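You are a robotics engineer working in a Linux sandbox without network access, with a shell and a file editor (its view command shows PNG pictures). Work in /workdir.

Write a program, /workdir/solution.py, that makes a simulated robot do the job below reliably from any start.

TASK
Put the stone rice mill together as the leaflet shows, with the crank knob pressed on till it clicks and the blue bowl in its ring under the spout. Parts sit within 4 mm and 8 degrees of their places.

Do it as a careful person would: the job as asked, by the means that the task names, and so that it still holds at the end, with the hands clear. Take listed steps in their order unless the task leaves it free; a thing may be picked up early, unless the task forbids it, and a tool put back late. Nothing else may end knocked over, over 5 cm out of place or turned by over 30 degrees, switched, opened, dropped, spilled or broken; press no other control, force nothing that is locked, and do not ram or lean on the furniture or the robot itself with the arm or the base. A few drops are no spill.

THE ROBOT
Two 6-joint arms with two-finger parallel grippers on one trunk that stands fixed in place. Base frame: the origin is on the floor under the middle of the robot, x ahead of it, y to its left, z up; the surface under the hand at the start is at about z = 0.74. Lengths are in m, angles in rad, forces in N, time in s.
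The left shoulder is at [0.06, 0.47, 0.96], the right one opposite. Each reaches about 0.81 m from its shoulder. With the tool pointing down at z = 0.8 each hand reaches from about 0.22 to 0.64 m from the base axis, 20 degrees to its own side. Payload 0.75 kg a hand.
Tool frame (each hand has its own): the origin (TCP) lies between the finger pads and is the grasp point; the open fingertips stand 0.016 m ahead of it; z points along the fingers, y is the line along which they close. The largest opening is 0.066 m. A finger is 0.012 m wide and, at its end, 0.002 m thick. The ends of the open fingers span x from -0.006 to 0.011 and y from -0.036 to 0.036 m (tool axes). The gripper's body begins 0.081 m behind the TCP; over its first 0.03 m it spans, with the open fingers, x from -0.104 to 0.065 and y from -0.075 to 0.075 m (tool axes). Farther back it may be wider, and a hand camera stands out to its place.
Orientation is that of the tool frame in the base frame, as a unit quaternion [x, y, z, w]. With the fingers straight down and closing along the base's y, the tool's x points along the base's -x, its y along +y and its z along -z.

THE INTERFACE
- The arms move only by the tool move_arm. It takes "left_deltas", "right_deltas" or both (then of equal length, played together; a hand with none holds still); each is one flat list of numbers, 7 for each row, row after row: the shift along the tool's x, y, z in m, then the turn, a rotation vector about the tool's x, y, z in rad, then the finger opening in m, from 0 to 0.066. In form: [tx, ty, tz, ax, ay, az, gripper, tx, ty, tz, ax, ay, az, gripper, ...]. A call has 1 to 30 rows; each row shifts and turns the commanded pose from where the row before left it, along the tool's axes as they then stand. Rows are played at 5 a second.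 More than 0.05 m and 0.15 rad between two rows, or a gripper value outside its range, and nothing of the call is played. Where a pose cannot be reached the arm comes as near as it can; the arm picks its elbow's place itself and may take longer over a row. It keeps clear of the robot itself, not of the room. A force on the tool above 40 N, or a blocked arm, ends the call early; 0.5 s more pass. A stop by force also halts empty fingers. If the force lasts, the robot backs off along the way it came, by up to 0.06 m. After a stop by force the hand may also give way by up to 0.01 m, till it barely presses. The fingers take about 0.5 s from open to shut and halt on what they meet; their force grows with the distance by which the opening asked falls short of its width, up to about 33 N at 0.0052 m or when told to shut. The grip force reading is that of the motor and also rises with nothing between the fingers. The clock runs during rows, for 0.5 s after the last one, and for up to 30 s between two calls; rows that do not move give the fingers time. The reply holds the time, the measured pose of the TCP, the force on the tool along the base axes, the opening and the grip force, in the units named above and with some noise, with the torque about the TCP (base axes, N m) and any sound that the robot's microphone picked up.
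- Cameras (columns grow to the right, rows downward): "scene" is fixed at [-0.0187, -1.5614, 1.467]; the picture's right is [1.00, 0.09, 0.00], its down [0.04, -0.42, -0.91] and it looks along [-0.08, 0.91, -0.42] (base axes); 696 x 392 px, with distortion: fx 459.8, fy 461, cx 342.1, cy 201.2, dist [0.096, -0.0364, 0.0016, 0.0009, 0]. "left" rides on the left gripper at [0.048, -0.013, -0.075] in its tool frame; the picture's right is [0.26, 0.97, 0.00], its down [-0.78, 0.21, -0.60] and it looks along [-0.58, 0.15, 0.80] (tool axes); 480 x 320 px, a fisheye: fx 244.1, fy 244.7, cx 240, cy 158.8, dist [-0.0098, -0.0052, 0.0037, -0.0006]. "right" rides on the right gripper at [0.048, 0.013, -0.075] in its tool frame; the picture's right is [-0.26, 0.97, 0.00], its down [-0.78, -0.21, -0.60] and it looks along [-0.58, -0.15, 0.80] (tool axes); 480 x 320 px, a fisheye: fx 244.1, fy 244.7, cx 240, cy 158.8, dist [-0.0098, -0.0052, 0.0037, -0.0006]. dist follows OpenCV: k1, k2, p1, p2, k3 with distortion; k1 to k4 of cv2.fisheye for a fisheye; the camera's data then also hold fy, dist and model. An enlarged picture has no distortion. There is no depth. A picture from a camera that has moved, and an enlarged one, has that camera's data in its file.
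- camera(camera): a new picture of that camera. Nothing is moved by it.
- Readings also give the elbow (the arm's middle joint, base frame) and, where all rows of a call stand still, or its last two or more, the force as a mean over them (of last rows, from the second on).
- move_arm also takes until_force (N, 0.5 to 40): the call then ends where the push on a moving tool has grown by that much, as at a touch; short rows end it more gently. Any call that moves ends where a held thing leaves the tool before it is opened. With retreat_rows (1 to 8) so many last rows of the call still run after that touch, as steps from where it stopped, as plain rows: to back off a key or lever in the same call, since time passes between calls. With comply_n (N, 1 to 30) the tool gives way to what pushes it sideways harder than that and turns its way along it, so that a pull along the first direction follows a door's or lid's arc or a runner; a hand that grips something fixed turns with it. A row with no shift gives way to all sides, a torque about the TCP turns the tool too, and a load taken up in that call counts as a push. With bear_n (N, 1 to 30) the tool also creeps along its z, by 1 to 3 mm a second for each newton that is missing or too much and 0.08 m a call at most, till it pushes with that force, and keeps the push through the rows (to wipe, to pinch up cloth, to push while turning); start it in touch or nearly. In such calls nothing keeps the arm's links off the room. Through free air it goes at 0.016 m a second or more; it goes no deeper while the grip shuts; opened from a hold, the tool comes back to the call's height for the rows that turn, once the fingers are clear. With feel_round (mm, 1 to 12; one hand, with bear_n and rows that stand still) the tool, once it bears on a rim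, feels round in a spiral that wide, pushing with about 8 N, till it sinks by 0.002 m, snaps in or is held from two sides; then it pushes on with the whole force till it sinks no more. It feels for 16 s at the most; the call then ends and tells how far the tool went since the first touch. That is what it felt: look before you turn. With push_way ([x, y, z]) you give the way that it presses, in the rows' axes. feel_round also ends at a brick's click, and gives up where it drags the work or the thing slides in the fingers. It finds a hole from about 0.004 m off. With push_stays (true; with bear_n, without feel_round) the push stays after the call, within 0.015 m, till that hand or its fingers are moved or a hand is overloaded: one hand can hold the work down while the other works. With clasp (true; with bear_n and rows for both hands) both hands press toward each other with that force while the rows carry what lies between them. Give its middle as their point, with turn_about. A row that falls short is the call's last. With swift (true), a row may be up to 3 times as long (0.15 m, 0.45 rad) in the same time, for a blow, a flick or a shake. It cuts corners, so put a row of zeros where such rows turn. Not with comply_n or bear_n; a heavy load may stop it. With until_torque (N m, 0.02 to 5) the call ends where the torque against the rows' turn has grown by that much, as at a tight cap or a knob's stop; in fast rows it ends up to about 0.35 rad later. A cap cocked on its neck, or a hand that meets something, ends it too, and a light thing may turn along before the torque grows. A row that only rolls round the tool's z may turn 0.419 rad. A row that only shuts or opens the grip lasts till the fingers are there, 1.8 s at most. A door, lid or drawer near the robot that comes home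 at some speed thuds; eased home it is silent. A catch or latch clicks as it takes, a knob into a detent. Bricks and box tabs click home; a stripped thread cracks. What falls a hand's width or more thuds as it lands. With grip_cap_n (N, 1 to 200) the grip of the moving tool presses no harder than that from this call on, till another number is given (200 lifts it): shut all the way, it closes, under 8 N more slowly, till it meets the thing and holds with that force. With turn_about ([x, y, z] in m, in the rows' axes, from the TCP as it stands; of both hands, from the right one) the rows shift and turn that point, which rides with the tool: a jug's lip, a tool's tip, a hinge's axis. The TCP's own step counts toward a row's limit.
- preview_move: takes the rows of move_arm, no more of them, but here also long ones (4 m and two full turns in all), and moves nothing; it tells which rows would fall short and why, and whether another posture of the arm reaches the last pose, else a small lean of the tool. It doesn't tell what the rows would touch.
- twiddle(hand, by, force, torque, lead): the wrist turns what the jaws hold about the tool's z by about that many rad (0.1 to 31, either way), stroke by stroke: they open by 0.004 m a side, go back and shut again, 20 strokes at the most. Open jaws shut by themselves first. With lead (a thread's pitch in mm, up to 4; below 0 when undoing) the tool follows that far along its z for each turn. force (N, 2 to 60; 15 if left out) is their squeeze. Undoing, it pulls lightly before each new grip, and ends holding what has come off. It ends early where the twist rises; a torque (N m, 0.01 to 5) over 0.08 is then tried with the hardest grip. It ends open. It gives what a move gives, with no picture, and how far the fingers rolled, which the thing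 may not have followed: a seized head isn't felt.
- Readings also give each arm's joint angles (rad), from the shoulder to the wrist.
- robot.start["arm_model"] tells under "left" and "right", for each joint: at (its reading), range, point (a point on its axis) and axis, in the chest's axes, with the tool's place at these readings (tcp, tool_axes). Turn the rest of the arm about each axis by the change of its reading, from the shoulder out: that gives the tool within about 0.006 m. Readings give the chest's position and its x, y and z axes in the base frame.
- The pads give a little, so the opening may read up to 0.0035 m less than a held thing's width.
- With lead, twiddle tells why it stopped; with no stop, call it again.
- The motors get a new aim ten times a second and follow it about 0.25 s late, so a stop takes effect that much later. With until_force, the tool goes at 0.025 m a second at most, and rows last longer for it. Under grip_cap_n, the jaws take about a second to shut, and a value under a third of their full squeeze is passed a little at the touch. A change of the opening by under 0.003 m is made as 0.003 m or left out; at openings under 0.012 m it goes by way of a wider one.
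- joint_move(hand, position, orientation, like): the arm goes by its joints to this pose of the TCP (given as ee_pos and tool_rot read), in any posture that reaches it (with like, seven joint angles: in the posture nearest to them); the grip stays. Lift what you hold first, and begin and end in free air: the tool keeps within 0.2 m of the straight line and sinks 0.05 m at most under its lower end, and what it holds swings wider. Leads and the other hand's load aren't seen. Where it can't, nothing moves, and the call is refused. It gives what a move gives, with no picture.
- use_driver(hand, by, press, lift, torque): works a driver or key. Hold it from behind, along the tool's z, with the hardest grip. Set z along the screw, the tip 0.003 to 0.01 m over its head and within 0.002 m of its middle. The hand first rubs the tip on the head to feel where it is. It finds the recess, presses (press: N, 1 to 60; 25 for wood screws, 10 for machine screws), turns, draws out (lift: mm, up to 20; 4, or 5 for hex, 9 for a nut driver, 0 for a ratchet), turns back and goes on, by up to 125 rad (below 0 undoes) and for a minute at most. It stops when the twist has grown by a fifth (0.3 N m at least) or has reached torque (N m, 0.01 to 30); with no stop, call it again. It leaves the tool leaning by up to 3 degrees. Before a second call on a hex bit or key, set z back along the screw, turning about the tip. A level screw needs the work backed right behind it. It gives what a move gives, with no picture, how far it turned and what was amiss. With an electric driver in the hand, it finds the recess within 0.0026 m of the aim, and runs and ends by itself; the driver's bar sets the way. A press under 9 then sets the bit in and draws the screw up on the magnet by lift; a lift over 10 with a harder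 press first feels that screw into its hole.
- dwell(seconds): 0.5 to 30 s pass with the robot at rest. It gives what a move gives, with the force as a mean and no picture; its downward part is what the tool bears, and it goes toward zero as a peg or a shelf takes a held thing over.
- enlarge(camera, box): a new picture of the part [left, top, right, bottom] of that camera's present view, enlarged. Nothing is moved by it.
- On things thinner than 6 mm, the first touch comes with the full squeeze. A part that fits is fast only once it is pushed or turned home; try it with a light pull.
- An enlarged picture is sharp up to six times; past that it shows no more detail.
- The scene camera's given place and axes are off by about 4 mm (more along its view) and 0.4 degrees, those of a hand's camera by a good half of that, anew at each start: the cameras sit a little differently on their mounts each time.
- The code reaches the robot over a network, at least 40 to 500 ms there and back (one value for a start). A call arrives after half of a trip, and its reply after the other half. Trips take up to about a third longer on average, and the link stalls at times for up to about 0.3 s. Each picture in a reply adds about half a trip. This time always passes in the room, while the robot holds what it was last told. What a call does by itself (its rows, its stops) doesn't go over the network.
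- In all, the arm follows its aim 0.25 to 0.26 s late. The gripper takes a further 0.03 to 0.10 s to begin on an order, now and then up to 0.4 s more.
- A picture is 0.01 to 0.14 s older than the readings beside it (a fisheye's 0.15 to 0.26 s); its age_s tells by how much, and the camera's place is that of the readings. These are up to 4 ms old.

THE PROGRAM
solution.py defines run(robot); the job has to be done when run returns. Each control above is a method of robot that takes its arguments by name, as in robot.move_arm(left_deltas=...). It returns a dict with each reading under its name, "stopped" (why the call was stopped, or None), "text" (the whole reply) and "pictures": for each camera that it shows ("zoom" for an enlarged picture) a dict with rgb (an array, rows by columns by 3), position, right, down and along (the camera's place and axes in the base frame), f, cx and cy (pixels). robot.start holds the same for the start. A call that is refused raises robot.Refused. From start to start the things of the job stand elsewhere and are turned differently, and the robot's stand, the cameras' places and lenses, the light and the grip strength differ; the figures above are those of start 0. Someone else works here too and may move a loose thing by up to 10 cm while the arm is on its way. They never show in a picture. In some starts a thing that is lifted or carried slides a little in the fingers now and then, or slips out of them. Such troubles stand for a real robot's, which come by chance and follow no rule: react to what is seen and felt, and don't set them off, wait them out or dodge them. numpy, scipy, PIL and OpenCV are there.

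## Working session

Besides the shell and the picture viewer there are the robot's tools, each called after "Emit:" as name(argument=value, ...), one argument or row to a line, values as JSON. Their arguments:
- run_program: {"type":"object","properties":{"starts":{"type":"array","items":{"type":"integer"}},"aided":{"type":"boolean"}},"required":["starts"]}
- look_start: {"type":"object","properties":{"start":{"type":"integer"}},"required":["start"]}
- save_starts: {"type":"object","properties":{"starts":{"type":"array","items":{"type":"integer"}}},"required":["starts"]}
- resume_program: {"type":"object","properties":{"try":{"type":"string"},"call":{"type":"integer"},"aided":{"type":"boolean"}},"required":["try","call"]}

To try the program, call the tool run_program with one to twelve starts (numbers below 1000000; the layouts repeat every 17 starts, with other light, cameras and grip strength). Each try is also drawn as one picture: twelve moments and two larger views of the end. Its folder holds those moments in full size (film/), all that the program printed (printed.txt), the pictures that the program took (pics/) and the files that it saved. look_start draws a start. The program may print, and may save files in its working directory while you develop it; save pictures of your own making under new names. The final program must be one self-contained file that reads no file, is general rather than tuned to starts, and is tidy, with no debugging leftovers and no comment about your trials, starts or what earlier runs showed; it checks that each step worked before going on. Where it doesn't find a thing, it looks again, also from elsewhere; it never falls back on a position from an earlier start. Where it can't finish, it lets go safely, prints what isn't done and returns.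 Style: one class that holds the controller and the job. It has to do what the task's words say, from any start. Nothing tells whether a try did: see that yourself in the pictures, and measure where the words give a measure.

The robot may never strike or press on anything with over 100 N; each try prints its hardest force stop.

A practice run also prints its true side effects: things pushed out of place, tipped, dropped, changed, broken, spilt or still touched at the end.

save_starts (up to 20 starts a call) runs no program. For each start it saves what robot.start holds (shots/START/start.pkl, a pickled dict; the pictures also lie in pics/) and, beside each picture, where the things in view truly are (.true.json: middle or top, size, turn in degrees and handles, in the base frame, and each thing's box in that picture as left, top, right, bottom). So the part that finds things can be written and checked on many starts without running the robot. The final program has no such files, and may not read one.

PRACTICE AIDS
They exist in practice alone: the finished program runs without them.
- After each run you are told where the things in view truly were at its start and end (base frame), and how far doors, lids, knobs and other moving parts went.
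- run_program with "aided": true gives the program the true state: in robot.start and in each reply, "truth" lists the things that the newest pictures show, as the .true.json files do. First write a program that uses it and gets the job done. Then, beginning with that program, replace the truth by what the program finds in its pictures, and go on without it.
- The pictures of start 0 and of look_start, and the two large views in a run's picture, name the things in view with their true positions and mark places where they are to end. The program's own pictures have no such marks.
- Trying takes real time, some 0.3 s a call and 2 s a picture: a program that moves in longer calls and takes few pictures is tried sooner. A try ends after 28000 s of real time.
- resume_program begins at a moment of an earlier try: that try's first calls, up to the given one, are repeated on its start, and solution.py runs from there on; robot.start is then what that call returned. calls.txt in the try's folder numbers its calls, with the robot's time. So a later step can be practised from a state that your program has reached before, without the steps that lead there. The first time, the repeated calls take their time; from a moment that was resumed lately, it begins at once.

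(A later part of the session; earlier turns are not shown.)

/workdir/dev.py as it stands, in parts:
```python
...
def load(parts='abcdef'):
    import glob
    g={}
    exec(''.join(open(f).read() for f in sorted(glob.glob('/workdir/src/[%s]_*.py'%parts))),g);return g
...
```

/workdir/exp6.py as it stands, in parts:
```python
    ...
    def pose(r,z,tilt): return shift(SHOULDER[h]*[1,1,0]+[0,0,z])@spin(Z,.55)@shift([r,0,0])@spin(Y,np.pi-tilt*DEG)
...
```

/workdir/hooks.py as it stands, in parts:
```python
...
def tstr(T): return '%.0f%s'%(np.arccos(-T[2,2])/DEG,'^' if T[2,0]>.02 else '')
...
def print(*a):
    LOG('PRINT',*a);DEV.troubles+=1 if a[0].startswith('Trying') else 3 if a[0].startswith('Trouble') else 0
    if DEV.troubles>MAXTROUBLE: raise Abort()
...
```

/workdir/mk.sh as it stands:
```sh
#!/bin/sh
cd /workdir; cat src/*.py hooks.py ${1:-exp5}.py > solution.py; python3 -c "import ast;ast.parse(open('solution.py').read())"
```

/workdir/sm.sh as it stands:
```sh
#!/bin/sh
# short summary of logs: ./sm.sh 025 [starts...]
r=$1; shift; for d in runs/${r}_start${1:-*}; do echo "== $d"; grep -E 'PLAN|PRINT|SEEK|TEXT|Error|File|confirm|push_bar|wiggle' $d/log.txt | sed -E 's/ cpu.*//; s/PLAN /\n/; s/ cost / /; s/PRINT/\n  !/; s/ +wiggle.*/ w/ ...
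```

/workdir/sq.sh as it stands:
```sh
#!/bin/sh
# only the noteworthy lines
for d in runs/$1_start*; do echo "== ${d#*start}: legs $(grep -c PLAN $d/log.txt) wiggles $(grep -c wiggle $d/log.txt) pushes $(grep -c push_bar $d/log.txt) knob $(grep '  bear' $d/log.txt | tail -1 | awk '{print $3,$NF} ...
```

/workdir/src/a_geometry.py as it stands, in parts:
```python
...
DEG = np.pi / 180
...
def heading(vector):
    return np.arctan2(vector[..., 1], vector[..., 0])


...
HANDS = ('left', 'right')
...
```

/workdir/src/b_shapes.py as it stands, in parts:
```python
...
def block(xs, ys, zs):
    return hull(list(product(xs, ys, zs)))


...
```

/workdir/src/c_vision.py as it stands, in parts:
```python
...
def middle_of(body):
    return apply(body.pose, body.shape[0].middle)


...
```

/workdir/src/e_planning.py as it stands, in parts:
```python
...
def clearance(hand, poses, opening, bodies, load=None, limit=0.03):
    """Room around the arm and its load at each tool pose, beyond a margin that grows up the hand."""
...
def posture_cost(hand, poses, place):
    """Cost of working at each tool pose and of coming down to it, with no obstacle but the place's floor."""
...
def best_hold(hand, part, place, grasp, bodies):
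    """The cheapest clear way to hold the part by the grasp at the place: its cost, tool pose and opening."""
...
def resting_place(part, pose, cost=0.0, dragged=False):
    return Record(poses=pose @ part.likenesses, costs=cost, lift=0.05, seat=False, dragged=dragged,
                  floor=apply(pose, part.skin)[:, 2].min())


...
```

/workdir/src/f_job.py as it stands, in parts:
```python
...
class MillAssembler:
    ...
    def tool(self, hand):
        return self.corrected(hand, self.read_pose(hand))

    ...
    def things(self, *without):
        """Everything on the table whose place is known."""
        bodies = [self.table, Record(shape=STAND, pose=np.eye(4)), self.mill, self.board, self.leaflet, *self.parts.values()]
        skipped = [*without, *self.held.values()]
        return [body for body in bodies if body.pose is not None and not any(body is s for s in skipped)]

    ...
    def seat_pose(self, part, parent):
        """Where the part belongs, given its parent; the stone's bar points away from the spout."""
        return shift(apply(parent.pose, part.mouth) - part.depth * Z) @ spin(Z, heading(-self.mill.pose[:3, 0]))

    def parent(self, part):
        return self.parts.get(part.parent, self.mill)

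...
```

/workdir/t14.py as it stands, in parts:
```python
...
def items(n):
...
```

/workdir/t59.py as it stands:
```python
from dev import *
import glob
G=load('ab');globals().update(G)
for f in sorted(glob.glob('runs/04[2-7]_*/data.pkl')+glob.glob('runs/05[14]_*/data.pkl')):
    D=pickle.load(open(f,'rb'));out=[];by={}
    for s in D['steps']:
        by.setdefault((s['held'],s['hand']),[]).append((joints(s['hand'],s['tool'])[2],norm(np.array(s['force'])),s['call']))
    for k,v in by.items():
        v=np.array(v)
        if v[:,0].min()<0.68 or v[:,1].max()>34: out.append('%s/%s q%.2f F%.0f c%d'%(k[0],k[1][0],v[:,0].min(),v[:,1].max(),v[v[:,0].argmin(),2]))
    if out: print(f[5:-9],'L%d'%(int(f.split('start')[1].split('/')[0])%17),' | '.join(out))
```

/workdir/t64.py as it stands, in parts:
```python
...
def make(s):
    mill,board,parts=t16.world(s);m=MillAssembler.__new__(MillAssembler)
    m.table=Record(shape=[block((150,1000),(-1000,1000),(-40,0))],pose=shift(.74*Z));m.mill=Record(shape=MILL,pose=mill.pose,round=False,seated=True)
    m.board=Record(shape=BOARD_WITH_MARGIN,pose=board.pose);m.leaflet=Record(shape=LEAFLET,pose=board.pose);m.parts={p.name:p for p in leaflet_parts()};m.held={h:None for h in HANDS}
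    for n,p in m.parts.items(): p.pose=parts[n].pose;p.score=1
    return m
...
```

```bash
cd /workdir && export OMP_NUM_THREADS=1 && sleep 100; cat /tmp/cov_[ab].txt | wc -l; grep -h -E 'NONE|Error' /tmp/cov_b.txt; cat > t66.py <<'E'
from t64 import *
import glob
for f in sorted(glob.glob('/tmp/none_*')):
    _,s,n,k=f[:-4].split('_')
    if n not in sys.argv[1:]: continue
    m=make(int(s))
    for q,p in m.parts.items():
        if q==n: break
        p.pose=m.seat_pose(p,m.parent(p));p.seated=True
    p.pose=pickle.load(open(f,'rb'));pl=resting_place(p,p.pose);bodies=m.things(p);fair=0;ok=[];block={}
    names=['table','stand','mill','board','leaflet']+[b.name for b in bodies[5:]]
    for hand in HANDS:
        for g in p.grasps.poses:
            c,cr=posture_cost(hand,pl.poses@g,pl)
            if np.isfinite(c+cr).any():
                fair+=1;h=best_hold(hand,p,pl,g,bodies)
                if h.cost<np.inf: ok.append('%s%s'%(hand[0],tstr(h.tool)) if 0 else (hand[0],round(np.arccos(-h.tool[2,2])/DEG),round(np.arccos(g[2,2])/DEG)))
                else:
                    T=pl.poses[np.argmin(c+cr)]@g;r=[clearance(hand,T,p.grasps.width+.012,[b]) for b in bodies];block[names[np.argmin(r)]]=block.get(names[np.argmin(r)],0)+1
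    print(s,n,k,(middle_of(p)*1e3).round(),round(heading(p.pose[:3,2])/DEG),'fair',fair,'ok',len(ok),sorted(set(ok))[:8],block)
E
python3 t66.py peg pin hopper
```

```text
714
7 hopper 2 topple NONE [ 748. -257.  761.] [282. 215.] -68 1s
9 hopper 5 topple NONE [ 718. -144.  761.] [329. 228.] 177 2s
11 hopper 1 topple NONE [ 742. -248.  761.] [ 98. 287.] -101 7s
13 hopper 2 topple NONE [ 733. -240.  761.] [268. 232.] 93 1s
13 hopper 5 topple NONE [ 783. -281.  761.] [309. 282.] 95 1s
15 hopper 2 topple NONE [631.  -7. 773.] [258. 171.] 82 1s
10 hopper 1 [ 727. -444.  761.] 66 fair 0 ok 0 [] {}
10 hopper 5 [ 720. -389.  761.] 98 fair 0 ok 0 [] {}
11 hopper 1 [ 742. -248.  761.] -101 fair 0 ok 0 [] {}
12 hopper 1 [ 721. -331.  761.] 85 fair 0 ok 0 [] {}
12 hopper 5 [ 716. -301.  761.] 88 fair 0 ok 0 [] {}
12 pin 4 [ 371. -307.  762.] 44 fair 37 ok 0 [] {'bowl': 36, 'mill': 1}
12 pin 5 [ 308. -414.  750.] -89 fair 38 ok 0 [] {'bowl': 4, 'board': 34}
13 hopper 2 [ 733. -240.  761.] 93 fair 0 ok 0 [] {}
13 hopper 5 [ 783. -281.  761.] 95 fair 0 ok 0 [] {}
14 hopper 0 [ 807. -295.  773.] 0 fair 0 ok 0 [] {}
14 hopper 1 [ 782. -242.  761.] 143 fair 0 ok 0 [] {}
14 hopper 2 [ 808. -233.  761.] 179 fair 0 ok 0 [] {}
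14 hopper 3 [ 801. -252.  773.] 0 fair 0 ok 0 [] {}
14 hopper 4 [ 768. -303.  761.] -115 fair 0 ok 0 [] {}
14 hopper 5 [ 764. -347.  761.] 27 fair 0 ok 0 [] {}
15 hopper 2 [631.  -7. 773.] 82 fair 0 ok 0 [] {}
16 hopper 1 [ 732. -196.  761.] -73 fair 0 ok 0 [] {}
16 pin 5 [ 313. -458.  750.] -83 fair 38 ok 0 [] {'board': 38}
2 hopper 1 [ 729. -138.  773.] 159 fair 0 ok 0 [] {}
2 hopper 2 [ 673. -107.  773.] 103 fair 0 ok 0 [] {}
2 hopper 3 [ 780. -233.  773.] 0 fair 0 ok 0 [] {}
2 hopper 5 [ 774. -191.  761.] 31 fair 0 ok 0 [] {}
4 hopper 1 [ 726. -201.  761.] 7 fair 0 ok 0 [] {}
4 hopper 4 [ 742. -220.  761.] -91 fair 0 ok 0 [] {}
4 hopper 5 [ 714. -186.  761.] 93 fair 0 ok 0 [] {}
6 hopper 0 [ 758. -128.  773.] 0 fair 0 ok 0 [] {}
6 hopper 1 [ 674. -104.  773.] 166 fair 0 ok 0 [] {}
6 hopper 2 [ 745. -131.  761.] -12 fair 0 ok 0 [] {}
6 hopper 3 [731. -94. 773.] 0 fair 0 ok 0 [] {}
6 hopper 4 [ 747. -134.  761.] 62 fair 0 ok 0 [] {}
6 hopper 5 [ 765. -186.  761.] -46 fair 0 ok 0 [] {}
6 peg 1 [329.  61. 760.] 19 fair 76 ok 0 [] {'mill': 16, 'bowl': 53, 'board': 1, 'stand': 6}
6 peg 2 [373.  71. 760.] -8 fair 76 ok 0 [] {'bowl': 56, 'mill': 14, 'stand': 3, 'board': 3}
6 peg 5 [381.  68. 760.] 158 fair 68 ok 0 [] {'bowl': 54, 'mill': 10, 'board': 3, 'stand': 1}
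7 hopper 2 [ 748. -257.  761.] -68 fair 0 ok 0 [] {}
8 peg 4 [ 573. -559.  748.] -16 fair 36 ok 0 [] {'board': 36}
8 pin 2 [ 347. -329.  762.] -175 fair 38 ok 0 [] {'bowl': 36, 'stand': 2}
8 pin 5 [ 305. -444.  750.] 91 fair 38 ok 0 [] {'board': 35, 'bowl': 3}
9 hopper 5 [ 718. -144.  761.] 177 fair 3 ok 0 [] {'board': 3}
```

```bash
cd /workdir && echo "054_start249 832" > resume.txt && ./mk.sh
```

```text
(no output)
```

Emit:
resume_program(
  try="054_start249",
  call=832,
)

```text
start 249: the program ran to its end; ended at 1578 s after 138 calls; force stops 0; side effects: none; picture: runs/061_start249/film.png
truly, at the start (base frame, m): mill base middle [0.492, -0.187, 0.808], turned -88.0 degrees; pivot peg middle [0.244, -0.352, 0.748], turned -76.0 degrees; bronze bush middle [0.493, -0.471, 0.761], turned 15.0 degrees; top stone middle [0.483, 0.109, 0.782], turned -70.0 degrees; crank pin middle [0.395, -0.49, 0.797], turned -46.0 degrees; crank grip middle [0.318, 0.107, 0.779], turned 85.0 degrees; rice hopper middle [0.658, -0.275, 0.773], turned -97.0 degrees; small blue bowl middle [0.475, -0.569, 0.773], turned -4.0 degrees; crank knob middle [0.286, 0.24, 0.762], turned 22.0 degrees; mill board middle [0.452, -0.16, 0.753], turned -88.0 degrees
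truly, at the end (base frame, m): mill base middle [0.493, -0.187, 0.808], turned -88.0 degrees; pivot peg middle [0.492, -0.129, 0.863], turned 103.0 degrees; bronze bush middle [0.492, -0.128, 0.873], turned 55.0 degrees; top stone middle [0.491, -0.11, 0.894], turned 92.0 degrees; crank pin middle [0.49, -0.044, 0.949], turned -121.0 degrees; crank grip middle [0.49, -0.045, 0.956], turned 73.0 degrees; rice hopper middle [0.453, -0.128, 0.921], turned -142.0 degrees; small blue bowl middle [0.497, -0.298, 0.785], turned 26.0 degrees; crank knob middle [0.49, -0.044, 0.996], turned -65.0 degrees; mill board middle [0.452, -0.16, 0.753], turned -88.0 degrees
```

```bash
cd /workdir && ./sm.sh 061; rm resume.txt; ./mk.sh
```

```text
== runs/061_start249
hopper right 3.3 38 seat t=1408
hopper right 3.3 38 seat t=1408 ok#6 0.90/346 0.76 [0.2 0.2 0.7] True
bowl right 1.4 12 seat t=1485
bowl right 1.4 12 seat t=1495 ok#16 0.87/365 0.78 [ 1.5 0.7 -0.2] True
 ! The mill is put together.
```

Emit:
run_program(
  starts=[241,247,250,5092,5074,5087,255,256,257,261,264,268],
)

```text
start 241: the program ran to its end; ended at 3353 s after 1744 calls; force stops 0; side effects: none; picture: runs/062_start241/film.png
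truly, at the start (base frame, m): mill base middle [0.534, -0.09, 0.808], turned -92.0 degrees; pivot peg middle [0.491, -0.275, 0.775], turned -26.0 degrees; bronze bush middle [0.401, -0.402, 0.761], turned -110.0 degrees; top stone middle [0.499, 0.164, 0.782], turned -11.0 degrees; crank pin middle [0.429, -0.295, 0.797], turned -77.0 degrees; crank grip middle [0.351, 0.154, 0.779], turned 26.0 degrees; rice hopper middle [0.578, -0.344, 0.785], turned -124.0 degrees; small blue bowl middle [0.342, -0.172, 0.773], turned -121.0 degrees; crank knob middle [0.332, 0.227, 0.762], turned -29.0 degrees; mill board middle [0.495, -0.061, 0.753], turned -92.0 degrees
truly, at the end (base frame, m): mill base middle [0.535, -0.089, 0.808], turned -92.0 degrees; bronze bush middle [0.539, -0.031, 0.874], turned 47.0 degrees; top stone middle [0.54, -0.014, 0.894], turned 91.0 degrees; crank pin middle [0.539, 0.052, 0.949], turned -32.0 degrees; crank grip middle [0.54, 0.051, 0.956], turned -98.0 degrees; rice hopper middle [0.502, -0.031, 0.921], turned -96.0 degrees; small blue bowl middle [0.531, -0.201, 0.785], turned -122.0 degrees; crank knob middle [0.539, 0.052, 0.996], turned -149.0 degrees

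start 247: the program ran to its end; ended at 932 s after 730 calls; force stops 0; side effects: none; picture: runs/062_start247/film.png
truly, at the start (base frame, m): mill base middle [0.559, 0.139, 0.808], turned -3.0 degrees; pivot peg middle [0.39, -0.274, 0.748], turned -1.0 degrees; bronze bush middle [0.399, -0.123, 0.761], turned 27.0 degrees; top stone middle [0.543, 0.427, 0.782], turned 165.0 degrees; crank pin middle [0.586, -0.233, 0.797], turned -7.0 degrees; crank grip middle [0.398, 0.361, 0.779], turned 179.0 degrees; rice hopper middle [0.633, -0.141, 0.785], turned -35.0 degrees; small blue bowl middle [0.315, -0.118, 0.773], turned 2.0 degrees; crank knob middle [0.316, 0.256, 0.762], turned -169.0 degrees; mill board middle [0.484, 0.181, 0.753], turned -89.0 degrees
truly, at the end (base frame, m): mill base middle [0.56, 0.139, 0.808], turned -3.0 degrees; pivot peg middle [0.502, 0.141, 0.863], turned -152.0 degrees; bronze bush middle [0.503, 0.142, 0.873], turned 145.0 degrees; top stone middle [0.486, 0.142, 0.894], turned 178.0 degrees; crank grip middle [0.42, 0.145, 0.956], turned 146.0 degrees; rice hopper middle [0.502, 0.103, 0.921], turned -40.0 degrees; small blue bowl middle [0.672, 0.133, 0.785], turned 43.0 degrees; crank knob middle [0.42, 0.144, 0.996], turned 174.0 degrees; purple puto pack middle [0.496, -0.535, 0.762], turned 3.0 degrees; mill board middle [0.484, 0.181, 0.753], turned -89.0 degrees

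start 250: the program ran to its end; ended at 1263 s after 859 calls; force stops 0; side effects: none; picture: runs/062_start250/film.png
truly, at the start (base frame, m): mill base middle [0.544, -0.107, 0.808], turned -90.0 degrees; pivot peg middle [0.521, -0.371, 0.775], turned 101.0 degrees; bronze bush middle [0.394, -0.113, 0.761], turned 50.0 degrees; top stone middle [0.579, 0.213, 0.782], turned -34.0 degrees; crank pin middle [0.327, -0.363, 0.797], turned 124.0 degrees; crank grip middle [0.424, 0.116, 0.779], turned 86.0 degrees; rice hopper middle [0.677, -0.342, 0.785], turned 106.0 degrees; small blue bowl middle [0.353, -0.25, 0.773], turned 126.0 degrees; crank knob middle [0.437, 0.241, 0.762], turned 150.0 degrees; mill board middle [0.504, -0.079, 0.753], turned -90.0 degrees
truly, at the end (base frame, m): mill base middle [0.545, -0.106, 0.808], turned -90.0 degrees; bronze bush middle [0.547, -0.049, 0.873], turned -104.0 degrees; top stone middle [0.548, -0.031, 0.894], turned 91.0 degrees; crank pin middle [0.547, 0.034, 0.949], turned 165.0 degrees; crank grip middle [0.548, 0.034, 0.956], turned -18.0 degrees; rice hopper middle [0.509, -0.049, 0.921], turned 141.0 degrees; small blue bowl middle [0.545, -0.218, 0.785], turned 146.0 degrees; crank knob middle [0.547, 0.034, 0.996], turned 33.0 degrees

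start 5092: the program ran to its end; ended at 1138 s after 810 calls; force stops 0; side effects: none; picture: runs/062_start5092/film.png
truly, at the start (base frame, m): mill base middle [0.559, 0.139, 0.808], turned -3.0 degrees; pivot peg middle [0.39, -0.274, 0.748], turned -1.0 degrees; bronze bush middle [0.4, -0.123, 0.761], turned 27.0 degrees; top stone middle [0.543, 0.427, 0.782], turned 165.0 degrees; crank pin middle [0.586, -0.233, 0.797], turned -7.0 degrees; crank grip middle [0.398, 0.361, 0.779], turned 179.0 degrees; rice hopper middle [0.633, -0.141, 0.785], turned -35.0 degrees; small blue bowl middle [0.315, -0.118, 0.773], turned 2.0 degrees; crank knob middle [0.315, 0.256, 0.762], turned -169.0 degrees; mill board middle [0.484, 0.181, 0.753], turned -89.0 degrees
truly, at the end (base frame, m): mill base middle [0.56, 0.139, 0.808], turned -3.0 degrees; pivot peg middle [0.502, 0.141, 0.863], turned -151.0 degrees; bronze bush middle [0.502, 0.142, 0.873], turned 147.0 degrees; top stone middle [0.485, 0.143, 0.894], turned 178.0 degrees; crank grip middle [0.42, 0.144, 0.956], turned 147.0 degrees; rice hopper middle [0.502, 0.103, 0.921], turned -24.0 degrees; small blue bowl middle [0.672, 0.133, 0.785], turned 38.0 degrees; crank knob middle [0.42, 0.145, 0.996], turned 168.0 degrees; purple puto pack middle [0.496, -0.535, 0.762], turned 3.0 degrees; mill board middle [0.484, 0.181, 0.753], turned -89.0 degrees

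start 5074: the program ran to its end; ended at 1012 s after 726 calls; force stops 0; side effects: none; picture: runs/062_start5074/film.png
truly, at the start (base frame, m): mill base middle [0.541, -0.149, 0.808], turned -90.0 degrees; pivot peg middle [0.544, -0.527, 0.775], turned -76.0 degrees; bronze bush middle [0.511, -0.342, 0.761], turned 60.0 degrees; top stone middle [0.503, 0.164, 0.782], turned 101.0 degrees; crank pin middle [0.331, -0.367, 0.797], turned 113.0 degrees; crank grip middle [0.354, -0.029, 0.779], turned -155.0 degrees; rice hopper middle [0.645, -0.484, 0.785], turned 20.0 degrees; small blue bowl middle [0.326, -0.27, 0.773], turned 89.0 degrees; crank knob middle [0.35, 0.22, 0.762], turned -59.0 degrees; mill board middle [0.501, -0.122, 0.753], turned -90.0 degrees
truly, at the end (base frame, m): mill base middle [0.542, -0.149, 0.808], turned -90.0 degrees; bronze bush middle [0.543, -0.091, 0.873], turned 21.0 degrees; top stone middle [0.543, -0.073, 0.894], turned 91.0 degrees; crank pin middle [0.542, -0.008, 0.949], turned -124.0 degrees; crank grip middle [0.542, -0.008, 0.956], turned -97.0 degrees; rice hopper middle [0.506, -0.092, 0.921], turned 65.0 degrees; small blue bowl middle [0.542, -0.262, 0.785], turned 105.0 degrees; crank knob middle [0.542, -0.008, 0.996], turned -180.0 degrees

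start 5087: the program ran to its end; ended at 1106 s after 841 calls; force stops 0; side effects: none; picture: runs/062_start5087/film.png
truly, at the start (base frame, m): mill base middle [0.492, 0.074, 0.808], turned -91.0 degrees; pivot peg middle [0.366, -0.223, 0.775], turned 30.0 degrees; bronze bush middle [0.299, -0.254, 0.761], turned 115.0 degrees; top stone middle [0.546, 0.342, 0.782], turned -83.0 degrees; crank pin middle [0.376, -0.279, 0.797], turned 21.0 degrees; crank grip middle [0.322, 0.176, 0.779], turned 125.0 degrees; rice hopper middle [0.659, -0.24, 0.761], turned 86.0 degrees; small blue bowl middle [0.323, -0.001, 0.773], turned 96.0 degrees; crank knob middle [0.303, 0.113, 0.762], turned -76.0 degrees; mill board middle [0.452, 0.103, 0.753], turned -91.0 degrees; purple puto pack middle [0.446, -0.585, 0.762], turned 3.0 degrees; steamer cloth middle [0.772, -0.435, 0.767], its own corners [[0.695, -0.382, 0.743], [0.661, -0.487, 0.742], [0.806, -0.507, 0.74], [0.8, -0.297, 0.787]], 25% lying open
truly, at the end (base frame, m): mill base middle [0.492, 0.074, 0.808], turned -91.0 degrees; pivot peg middle [0.493, 0.131, 0.863], turned 56.0 degrees; bronze bush middle [0.493, 0.131, 0.873], turned 175.0 degrees; top stone middle [0.493, 0.149, 0.894], turned 90.0 degrees; crank pin middle [0.494, 0.214, 0.949], turned 74.0 degrees; crank grip middle [0.494, 0.215, 0.956], turned 139.0 degrees; rice hopper middle [0.454, 0.132, 0.921], turned 157.0 degrees; small blue bowl middle [0.492, -0.037, 0.785], turned 90.0 degrees; crank knob middle [0.494, 0.214, 0.996], turned -47.0 degrees; purple puto pack middle [0.446, -0.585, 0.762], turned 3.0 degrees

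start 255: the program ran to its end; ended at 854 s after 650 calls; force stops 0; side effects: none; picture: runs/062_start255/film.png
truly, at the start (base frame, m): mill base middle [0.482, -0.097, 0.808], turned -89.0 degrees; pivot peg middle [0.476, -0.524, 0.748], turned -7.0 degrees; bronze bush middle [0.401, -0.327, 0.761], turned -45.0 degrees; top stone middle [0.43, 0.173, 0.782], turned 87.0 degrees; crank pin middle [0.274, -0.318, 0.797], turned 160.0 degrees; crank grip middle [0.323, 0.091, 0.779], turned -126.0 degrees; rice hopper middle [0.516, -0.376, 0.785], turned 49.0 degrees; small blue bowl middle [0.304, -0.102, 0.773], turned -178.0 degrees; crank knob middle [0.311, 0.319, 0.762], turned 133.0 degrees; mill board middle [0.441, -0.071, 0.753], turned -89.0 degrees
truly, at the end (base frame, m): mill base middle [0.482, -0.097, 0.808], turned -89.0 degrees; pivot peg middle [0.482, -0.04, 0.864], turned 12.0 degrees; bronze bush middle [0.482, -0.04, 0.873], turned -102.0 degrees; top stone middle [0.482, -0.022, 0.894], turned 93.0 degrees; crank pin middle [0.479, 0.043, 0.949], turned -109.0 degrees; crank grip middle [0.479, 0.043, 0.956], turned 115.0 degrees; rice hopper middle [0.445, -0.041, 0.921], turned 81.0 degrees; small blue bowl middle [0.485, -0.209, 0.785], turned 169.0 degrees; crank knob middle [0.479, 0.043, 0.996], turned 15.0 degrees

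start 256: the program ran to its end; ended at 842 s after 657 calls; force stops 0; side effects: none; picture: runs/062_start256/film.png
truly, at the start (base frame, m): mill base middle [0.487, -0.098, 0.808], turned -91.0 degrees; pivot peg middle [0.289, -0.532, 0.748], turned -174.0 degrees; bronze bush middle [0.455, -0.376, 0.761], turned -82.0 degrees; top stone middle [0.498, 0.247, 0.782], turned 74.0 degrees; crank pin middle [0.268, -0.451, 0.797], turned 9.0 degrees; crank grip middle [0.38, 0.11, 0.779], turned 147.0 degrees; rice hopper middle [0.605, -0.324, 0.785], turned 81.0 degrees; small blue bowl middle [0.309, -0.052, 0.773], turned -179.0 degrees; crank knob middle [0.358, 0.279, 0.762], turned -154.0 degrees; mill board middle [0.448, -0.07, 0.753], turned -91.0 degrees
truly, at the end (base frame, m): mill base middle [0.488, -0.098, 0.808], turned -91.0 degrees; bronze bush middle [0.49, -0.041, 0.873], turned -39.0 degrees; top stone middle [0.491, -0.024, 0.894], turned 89.0 degrees; crank grip middle [0.493, 0.04, 0.956], turned -170.0 degrees; rice hopper middle [0.451, -0.041, 0.921], turned 108.0 degrees; small blue bowl middle [0.486, -0.21, 0.785], turned 179.0 degrees; crank knob middle [0.492, 0.041, 0.996], turned 70.0 degrees

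start 257: the program ran to its end; ended at 952 s after 759 calls; force stops 0; side effects: none; picture: runs/062_start257/film.png
truly, at the start (base frame, m): mill base middle [0.525, 0.074, 0.808], turned -164.0 degrees; pivot peg middle [0.561, -0.366, 0.748], turned 178.0 degrees; bronze bush middle [0.478, -0.249, 0.761], turned -91.0 degrees; top stone middle [0.657, 0.38, 0.782], turned 62.0 degrees; crank pin middle [0.363, -0.3, 0.785], turned -140.0 degrees; crank grip middle [0.497, 0.267, 0.779], turned -14.0 degrees; rice hopper middle [0.698, -0.18, 0.785], turned -126.0 degrees; small blue bowl middle [0.396, -0.168, 0.774], turned -104.0 degrees; crank knob middle [0.49, 0.457, 0.762], turned -13.0 degrees; mill board middle [0.551, 0.078, 0.753], turned -90.0 degrees
truly, at the end (base frame, m): mill base middle [0.525, 0.074, 0.808], turned -164.0 degrees; top stone middle [0.599, 0.095, 0.894], turned 16.0 degrees; crank grip middle [0.662, 0.112, 0.956], turned 61.0 degrees; rice hopper middle [0.571, 0.128, 0.921], turned -63.0 degrees; small blue bowl middle [0.417, 0.044, 0.785], turned -96.0 degrees; crank knob middle [0.662, 0.113, 0.996], turned 63.0 degrees

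start 261: the program ran to its end; ended at 1172 s after 825 calls; force stops 0; side effects: none; picture: runs/062_start261/film.png
truly, at the start (base frame, m): mill base middle [0.533, 0.054, 0.808], turned -89.0 degrees; pivot peg middle [0.349, 0.104, 0.775], turned 2.0 degrees; bronze bush middle [0.543, -0.186, 0.761], turned 163.0 degrees; top stone middle [0.562, 0.378, 0.782], turned -98.0 degrees; crank pin middle [0.417, -0.325, 0.797], turned -3.0 degrees; crank grip middle [0.423, 0.376, 0.779], turned 95.0 degrees; rice hopper middle [0.692, -0.184, 0.773], turned 109.0 degrees; small blue bowl middle [0.337, 0.005, 0.773], turned -2.0 degrees; crank knob middle [0.429, 0.435, 0.762], turned -15.0 degrees; mill board middle [0.492, 0.08, 0.753], turned -89.0 degrees
truly, at the end (base frame, m): mill base middle [0.533, 0.053, 0.808], turned -89.0 degrees; pivot peg middle [0.532, 0.111, 0.863], turned 6.0 degrees; top stone middle [0.531, 0.128, 0.894], turned 91.0 degrees; crank pin middle [0.529, 0.193, 0.949], turned 58.0 degrees; crank grip middle [0.529, 0.193, 0.956], turned 35.0 degrees; rice hopper middle [0.493, 0.11, 0.921], turned 159.0 degrees; small blue bowl middle [0.537, -0.059, 0.785], turned 17.0 degrees; crank knob middle [0.529, 0.193, 0.996], turned 3.0 degrees; purple puto pack middle [0.496, -0.635, 0.762], turned 3.0 degrees

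start 264: the program ran to its end; ended at 1133 s after 907 calls; force stops 0; side effects: none; picture: runs/062_start264/film.png
truly, at the start (base frame, m): mill base middle [0.559, 0.139, 0.808], turned -3.0 degrees; pivot peg middle [0.39, -0.274, 0.748], turned -1.0 degrees; bronze bush middle [0.399, -0.123, 0.761], turned 27.0 degrees; top stone middle [0.543, 0.427, 0.782], turned 165.0 degrees; crank pin middle [0.586, -0.233, 0.797], turned -7.0 degrees; crank grip middle [0.398, 0.361, 0.779], turned 179.0 degrees; rice hopper middle [0.633, -0.141, 0.785], turned -35.0 degrees; small blue bowl middle [0.315, -0.118, 0.773], turned 2.0 degrees; crank knob middle [0.316, 0.256, 0.762], turned -169.0 degrees; mill board middle [0.484, 0.181, 0.753], turned -89.0 degrees
truly, at the end (base frame, m): mill base middle [0.56, 0.139, 0.808], turned -3.0 degrees; pivot peg middle [0.502, 0.141, 0.863], turned -153.0 degrees; bronze bush middle [0.502, 0.141, 0.873], turned 88.0 degrees; top stone middle [0.484, 0.141, 0.894], turned 178.0 degrees; crank grip middle [0.418, 0.143, 0.956], turned 158.0 degrees; rice hopper middle [0.501, 0.102, 0.921], turned -38.0 degrees; small blue bowl middle [0.672, 0.134, 0.785], turned 42.0 degrees; crank knob middle [0.419, 0.143, 0.996], turned 159.0 degrees; purple puto pack middle [0.496, -0.535, 0.762], turned 3.0 degrees; mill board middle [0.484, 0.181, 0.753], turned -89.0 degrees

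start 268: the program ran to its end; ended at 994 s after 802 calls; force stops 0; side effects: none; picture: runs/062_start268/film.png
truly, at the start (base frame, m): mill base middle [0.541, 0.001, 0.808], turned -90.0 degrees; pivot peg middle [0.377, -0.421, 0.748], turned -175.0 degrees; bronze bush middle [0.46, -0.361, 0.761], turned 28.0 degrees; top stone middle [0.507, 0.321, 0.782], turned -76.0 degrees; crank pin middle [0.469, -0.293, 0.797], turned 65.0 degrees; crank grip middle [0.406, 0.192, 0.779], turned -109.0 degrees; rice hopper middle [0.701, -0.304, 0.773], turned -114.0 degrees; small blue bowl middle [0.324, 0.05, 0.773], turned -146.0 degrees; crank knob middle [0.328, 0.38, 0.762], turned -33.0 degrees; mill board middle [0.501, 0.028, 0.753], turned -90.0 degrees
truly, at the end (base frame, m): mill base middle [0.541, 0.0, 0.808], turned -90.0 degrees; pivot peg middle [0.542, 0.058, 0.863], turned -169.0 degrees; bronze bush middle [0.543, 0.058, 0.873], turned -56.0 degrees; top stone middle [0.543, 0.074, 0.894], turned 91.0 degrees; crank grip middle [0.543, 0.14, 0.956], turned -2.0 degrees; rice hopper middle [0.505, 0.056, 0.921], turned -98.0 degrees; small blue bowl middle [0.541, -0.112, 0.785], turned -178.0 degrees; crank knob middle [0.542, 0.14, 0.996], turned 73.0 degrees
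```

```bash
cd /workdir; ./sq.sh 062 | cut -c1-170; export OMP_NUM_THREADS=1; sed -i "s#glob.glob('runs/04\[2-7\]_\*/data.pkl')+glob.glob('runs/05\[14\]_\*/data.pkl')#glob.glob('runs/%s_*/data.pkl'%sys.argv[1])#" t59.py; python3 t59.py 062
```

```text
== 241: legs 16 wiggles 5 pushes 4 knob -9 True pokes 1 bowl [ 0.3 -0.3 -0.4] True
  SEEK stone [0.37 0.03 0.77]
  SEEK hopper [ 0.52 -0.25  0.78]
  SEEK hopper [0.27 0.1  0.76]
  SEEK hopper [ 0.58 -0.34  0.78]
  SEEK hopper [0.27 0.1  0.76]
  SEEK hopper [ 0.58 -0.34  0.78]
== 247: legs 11 wiggles 4 pushes 0 knob -10 True pokes 0 bowl [ 0.6 -0.2 -0.4] True
== 250: legs 11 wiggles 3 pushes 3 knob -8 True pokes 0 bowl [ 0.5  1.1 -0.3] True
  SEEK bowl [ 0.35 -0.25  0.77]
PRINT Trouble: the bowl did not stay in its seat.
== 255: legs 8 wiggles 5 pushes 1 knob -9 True pokes 0 bowl [-0.3  0.7  0.1] True
== 256: legs 8 wiggles 2 pushes 2 knob -9 True pokes 1 bowl [ 1.1  0.9 -0.1] True
== 257: legs 12 wiggles 3 pushes 0 knob -8 True pokes 0 bowl [ 0.2  1.1 -0.5] True
== 261: legs 12 wiggles 5 pushes 0 knob -10 True pokes 0 bowl [0.6 0.4 0.3] True
PRINT Trouble: the bowl did not stay in its seat.
== 264: legs 13 wiggles 3 pushes 2 knob -8 True pokes 1 bowl [ 0.6  0.4 -0.3] True
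  STOP stopped in row 3 (right hand): the held thing left the tool
PRINT Trouble: the right arm was stopped: stopped in row 3 (right hand): the held thing left the tool
  SEEK bush [ 0.39 -0.1   0.79]
  SEEK bush [0.35 0.01 0.76]
== 268: legs 10 wiggles 7 pushes 1 knob -9 True pokes 0 bowl [ 0.2  0.3 -0.1] True
== 5074: legs 10 wiggles 4 pushes 2 knob -7 True pokes 0 bowl [0.6 0.3 0.1] True
== 5087: legs 13 wiggles 4 pushes 0 knob -8 True pokes 0 bowl [1.  1.6 0.3] True
  SEEK bush [ 0.32 -0.1   0.76]
PRINT Trying again: the knob did not go in.
== 5092: legs 11 wiggles 3 pushes 0 knob -9 True pokes 1 bowl [-0.2 -0.1 -0.4] True
062_start247 L9 peg/r q0.51 F27 c108 | bowl/l q0.59 F28 c705
062_start257 L2 peg/r q0.59 F22 c100
062_start261 L6 stone/l q0.68 F36 c330
062_start264 L9 peg/r q0.50 F27 c108 | bowl/l q0.63 F28 c868
062_start268 L13 stone/l q0.66 F31 c340
062_start5074 L8 stone/r q0.65 F24 c283
062_start5092 L9 peg/r q0.48 F27 c112 | bowl/l q0.57 F28 c762
```

```bash
cd /workdir && for s in 250 261; do echo == $s; sed -n '/PLAN bowl/,$p' runs/062_start$s/log.txt | grep -v -E '^    s[0-9]|review#|identify' | cut -c1-175 | head -34; done
```

```text
== 250
PLAN bowl right cost 1.4 12 seat t=1111 cpu 0.1
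  refresh#88 bowl 1.00 [ 397.8 -295.9  771.5] t0 y0 cpu 0.3
  approached c756 [-1.   0.6 -0.3]
  fingers 757 0.0 -> 3.6  33N
    rose 34 of 30
 insert 758 12 [ 0.32  0.83  1.15  0.23  1.16 -0.04]
  carried c759 [7.1 3.  4.1] [ 0.27  0.73  1.2   0.23  1.23 -0.07]
  watch 2 0.30
  load#89 c763 bowl 0.81 slid [ 1.2 -1.3 -1.2] [ 1.1 -1.2 -0. ] tilt 0.8 | tgt 0.78/655 [-0.6  1.7  0.8] rel [ -7.4 -31.3  31.6] cpu 0.5
  approached c771 [-0.7  1.1  1.4]
  approached c780 [2.2 0.1 1.2]
  load#90 c783 bowl 0.75 slid [ 0.3  0.2 -0.1] [-0.3  0.7  0. ] tilt 0.8 | tgt 0.76/681 [-0.4  1.7  1.4] rel [-1.4  0.7 13.8] cpu 1.1
  approached c791 [1.5 0.8 1.4]
    press
  pressed c795 to -0.5
  load#91 c798 bowl 0.77 slid [ 0.3  0.4 -0.3] [-0.6  0.2  0. ] tilt 1.0 | tgt 0.80/536 [0.2 1.5 1.1] rel [ 0.5  0.8 -3.9] cpu 0.5
  load#92 c801 bowl 0.77 slid [ 0.1  0.2 -0.1] [-0.1  0.1  0. ] tilt 1.2 | tgt 0.80/550 [0.1 1.6 1.2] rel [ 1.1  1.1 -3.8] cpu 0.4
  fingers 802 27.0 -> 26.7  0N
    rose 36 of 34
  confirm#93 bowl 0.84/371 0.79 [ 1.7  2.  -0.2] False
  RAISE insert the bowl did not stay in its seat
PRINT Trouble: the bowl did not stay in its seat.
    rose 51 of 50
  fingers 811 66.0 -> 65.7  0N
SNAP 811 
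PLAN bowl right cost 1.4 12 seat t=1197 cpu 0.1
  refresh#94 bowl 1.00 [ 548.  -218.8  784.2] t0 y15 cpu 0.3
  approached c824 [ 0.8 -0.5  1.9]
  fingers 825 0.0 -> 2.9  33N
    rose 10 of 30
 insert 826 12 [ 0.32  0.83  1.15  0.23  1.16 -0.04]
  watch 2 0.30
  load#95 c830 bowl 0.74 slid [ 4.2  0.2 -1.5] [-1.4 -1.4 -0. ] tilt 2.1 | tgt 0.76/650 [-0.3  1.8  1.2] rel [-1.9 -0.   9.6] cpu 1.1
  approached c830 [2.  0.  4.2]
== 261
PLAN bowl right cost 1.5 13 seat t=1031 cpu 0.1
  refresh#126 bowl 1.00 [340.5   3.6 772.9] t0 y75 cpu 0.3
  approached c721 [0.1 0.4 0.6]
  fingers 722 0.0 -> 2.3  30N
    rose 29 of 30
 insert 723 13 [ 0.78  0.9   1.01 -0.09  1.02 -0.78]
  carried c724 [6.2 1.9 5.4] [ 0.75  0.78  1.12 -0.08  1.05 -0.82]
  watch 2 0.30
  load#127 c728 bowl 0.83 slid [-1.2  1.3  0.6] [-1.   0.5  0.1] tilt 2.3 | tgt 0.81/619 [0.8 0.2 1.7] rel [ -7.5 -26.9  26.5] cpu 0.5
  approached c734 [-0.9  1.5 -0.2]
  approached c742 [ 0.5 -0.  -0. ]
  load#128 c745 bowl 0.76 slid [-1.2  1.5 -1.4] [ 0.   0.2 -0. ] tilt 0.3 | tgt 0.80/634 [ 0.3 -0.3  2.2] rel [-1.2  1.2 14.8] cpu 0.4
  approached c752 [-1.1 -0.9 -0.5]
    press
  pressed c756 to 0.5
  load#129 c759 bowl 0.83 slid [ 0.5 -0.4 -0. ] [ 0.3  0.4 -0. ] tilt 0.7 | tgt 0.80/525 [ 1.5 -0.6  1.5] rel [ 0.6  0.  -2.8] cpu 0.5
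  load#130 c762 bowl 0.83 slid [-0.1 -0.3  0.2] [ 0.2 -0.2 -0. ] tilt 0.8 | tgt 0.79/514 [ 1.5 -0.6  1.6] rel [ 1.   0.4 -3. ] cpu 0.5
  fingers 763 27.0 -> 27.1  0N
    rose 33 of 33
  confirm#131 bowl 0.86/322 0.82 [ 2.4  0.8 -0.3] False
  RAISE insert the bowl did not stay in its seat
PRINT Trouble: the bowl did not stay in its seat.
    rose 50 of 50
  fingers 772 66.0 -> 66.0  0N
SNAP 772 
PLAN bowl right cost 1.5 19 seat t=1105 cpu 0.1
  refresh#132 bowl 1.00 [539.5 -60.  786.5] t0 y16 cpu 0.3
  approached c784 [ 0.8 -0.3  1. ]
  fingers 785 0.0 -> 4.0  30N
    rose 9 of 30
 insert 786 19 [0.61 0.89 1.04 0.14 0.89 0.28]
  watch 2 0.24
  load#133 c790 bowl 0.81 slid [ 0.3 -2.6  0.2] [ 0.4 -0.5 -0.1] tilt 0.5 | tgt 0.79/466 [ 0.9 -1.   1.1] rel [-0.4 -2.2  4. ] cpu 0.4
  approached c790 [0.2 1.9 9.9]
```

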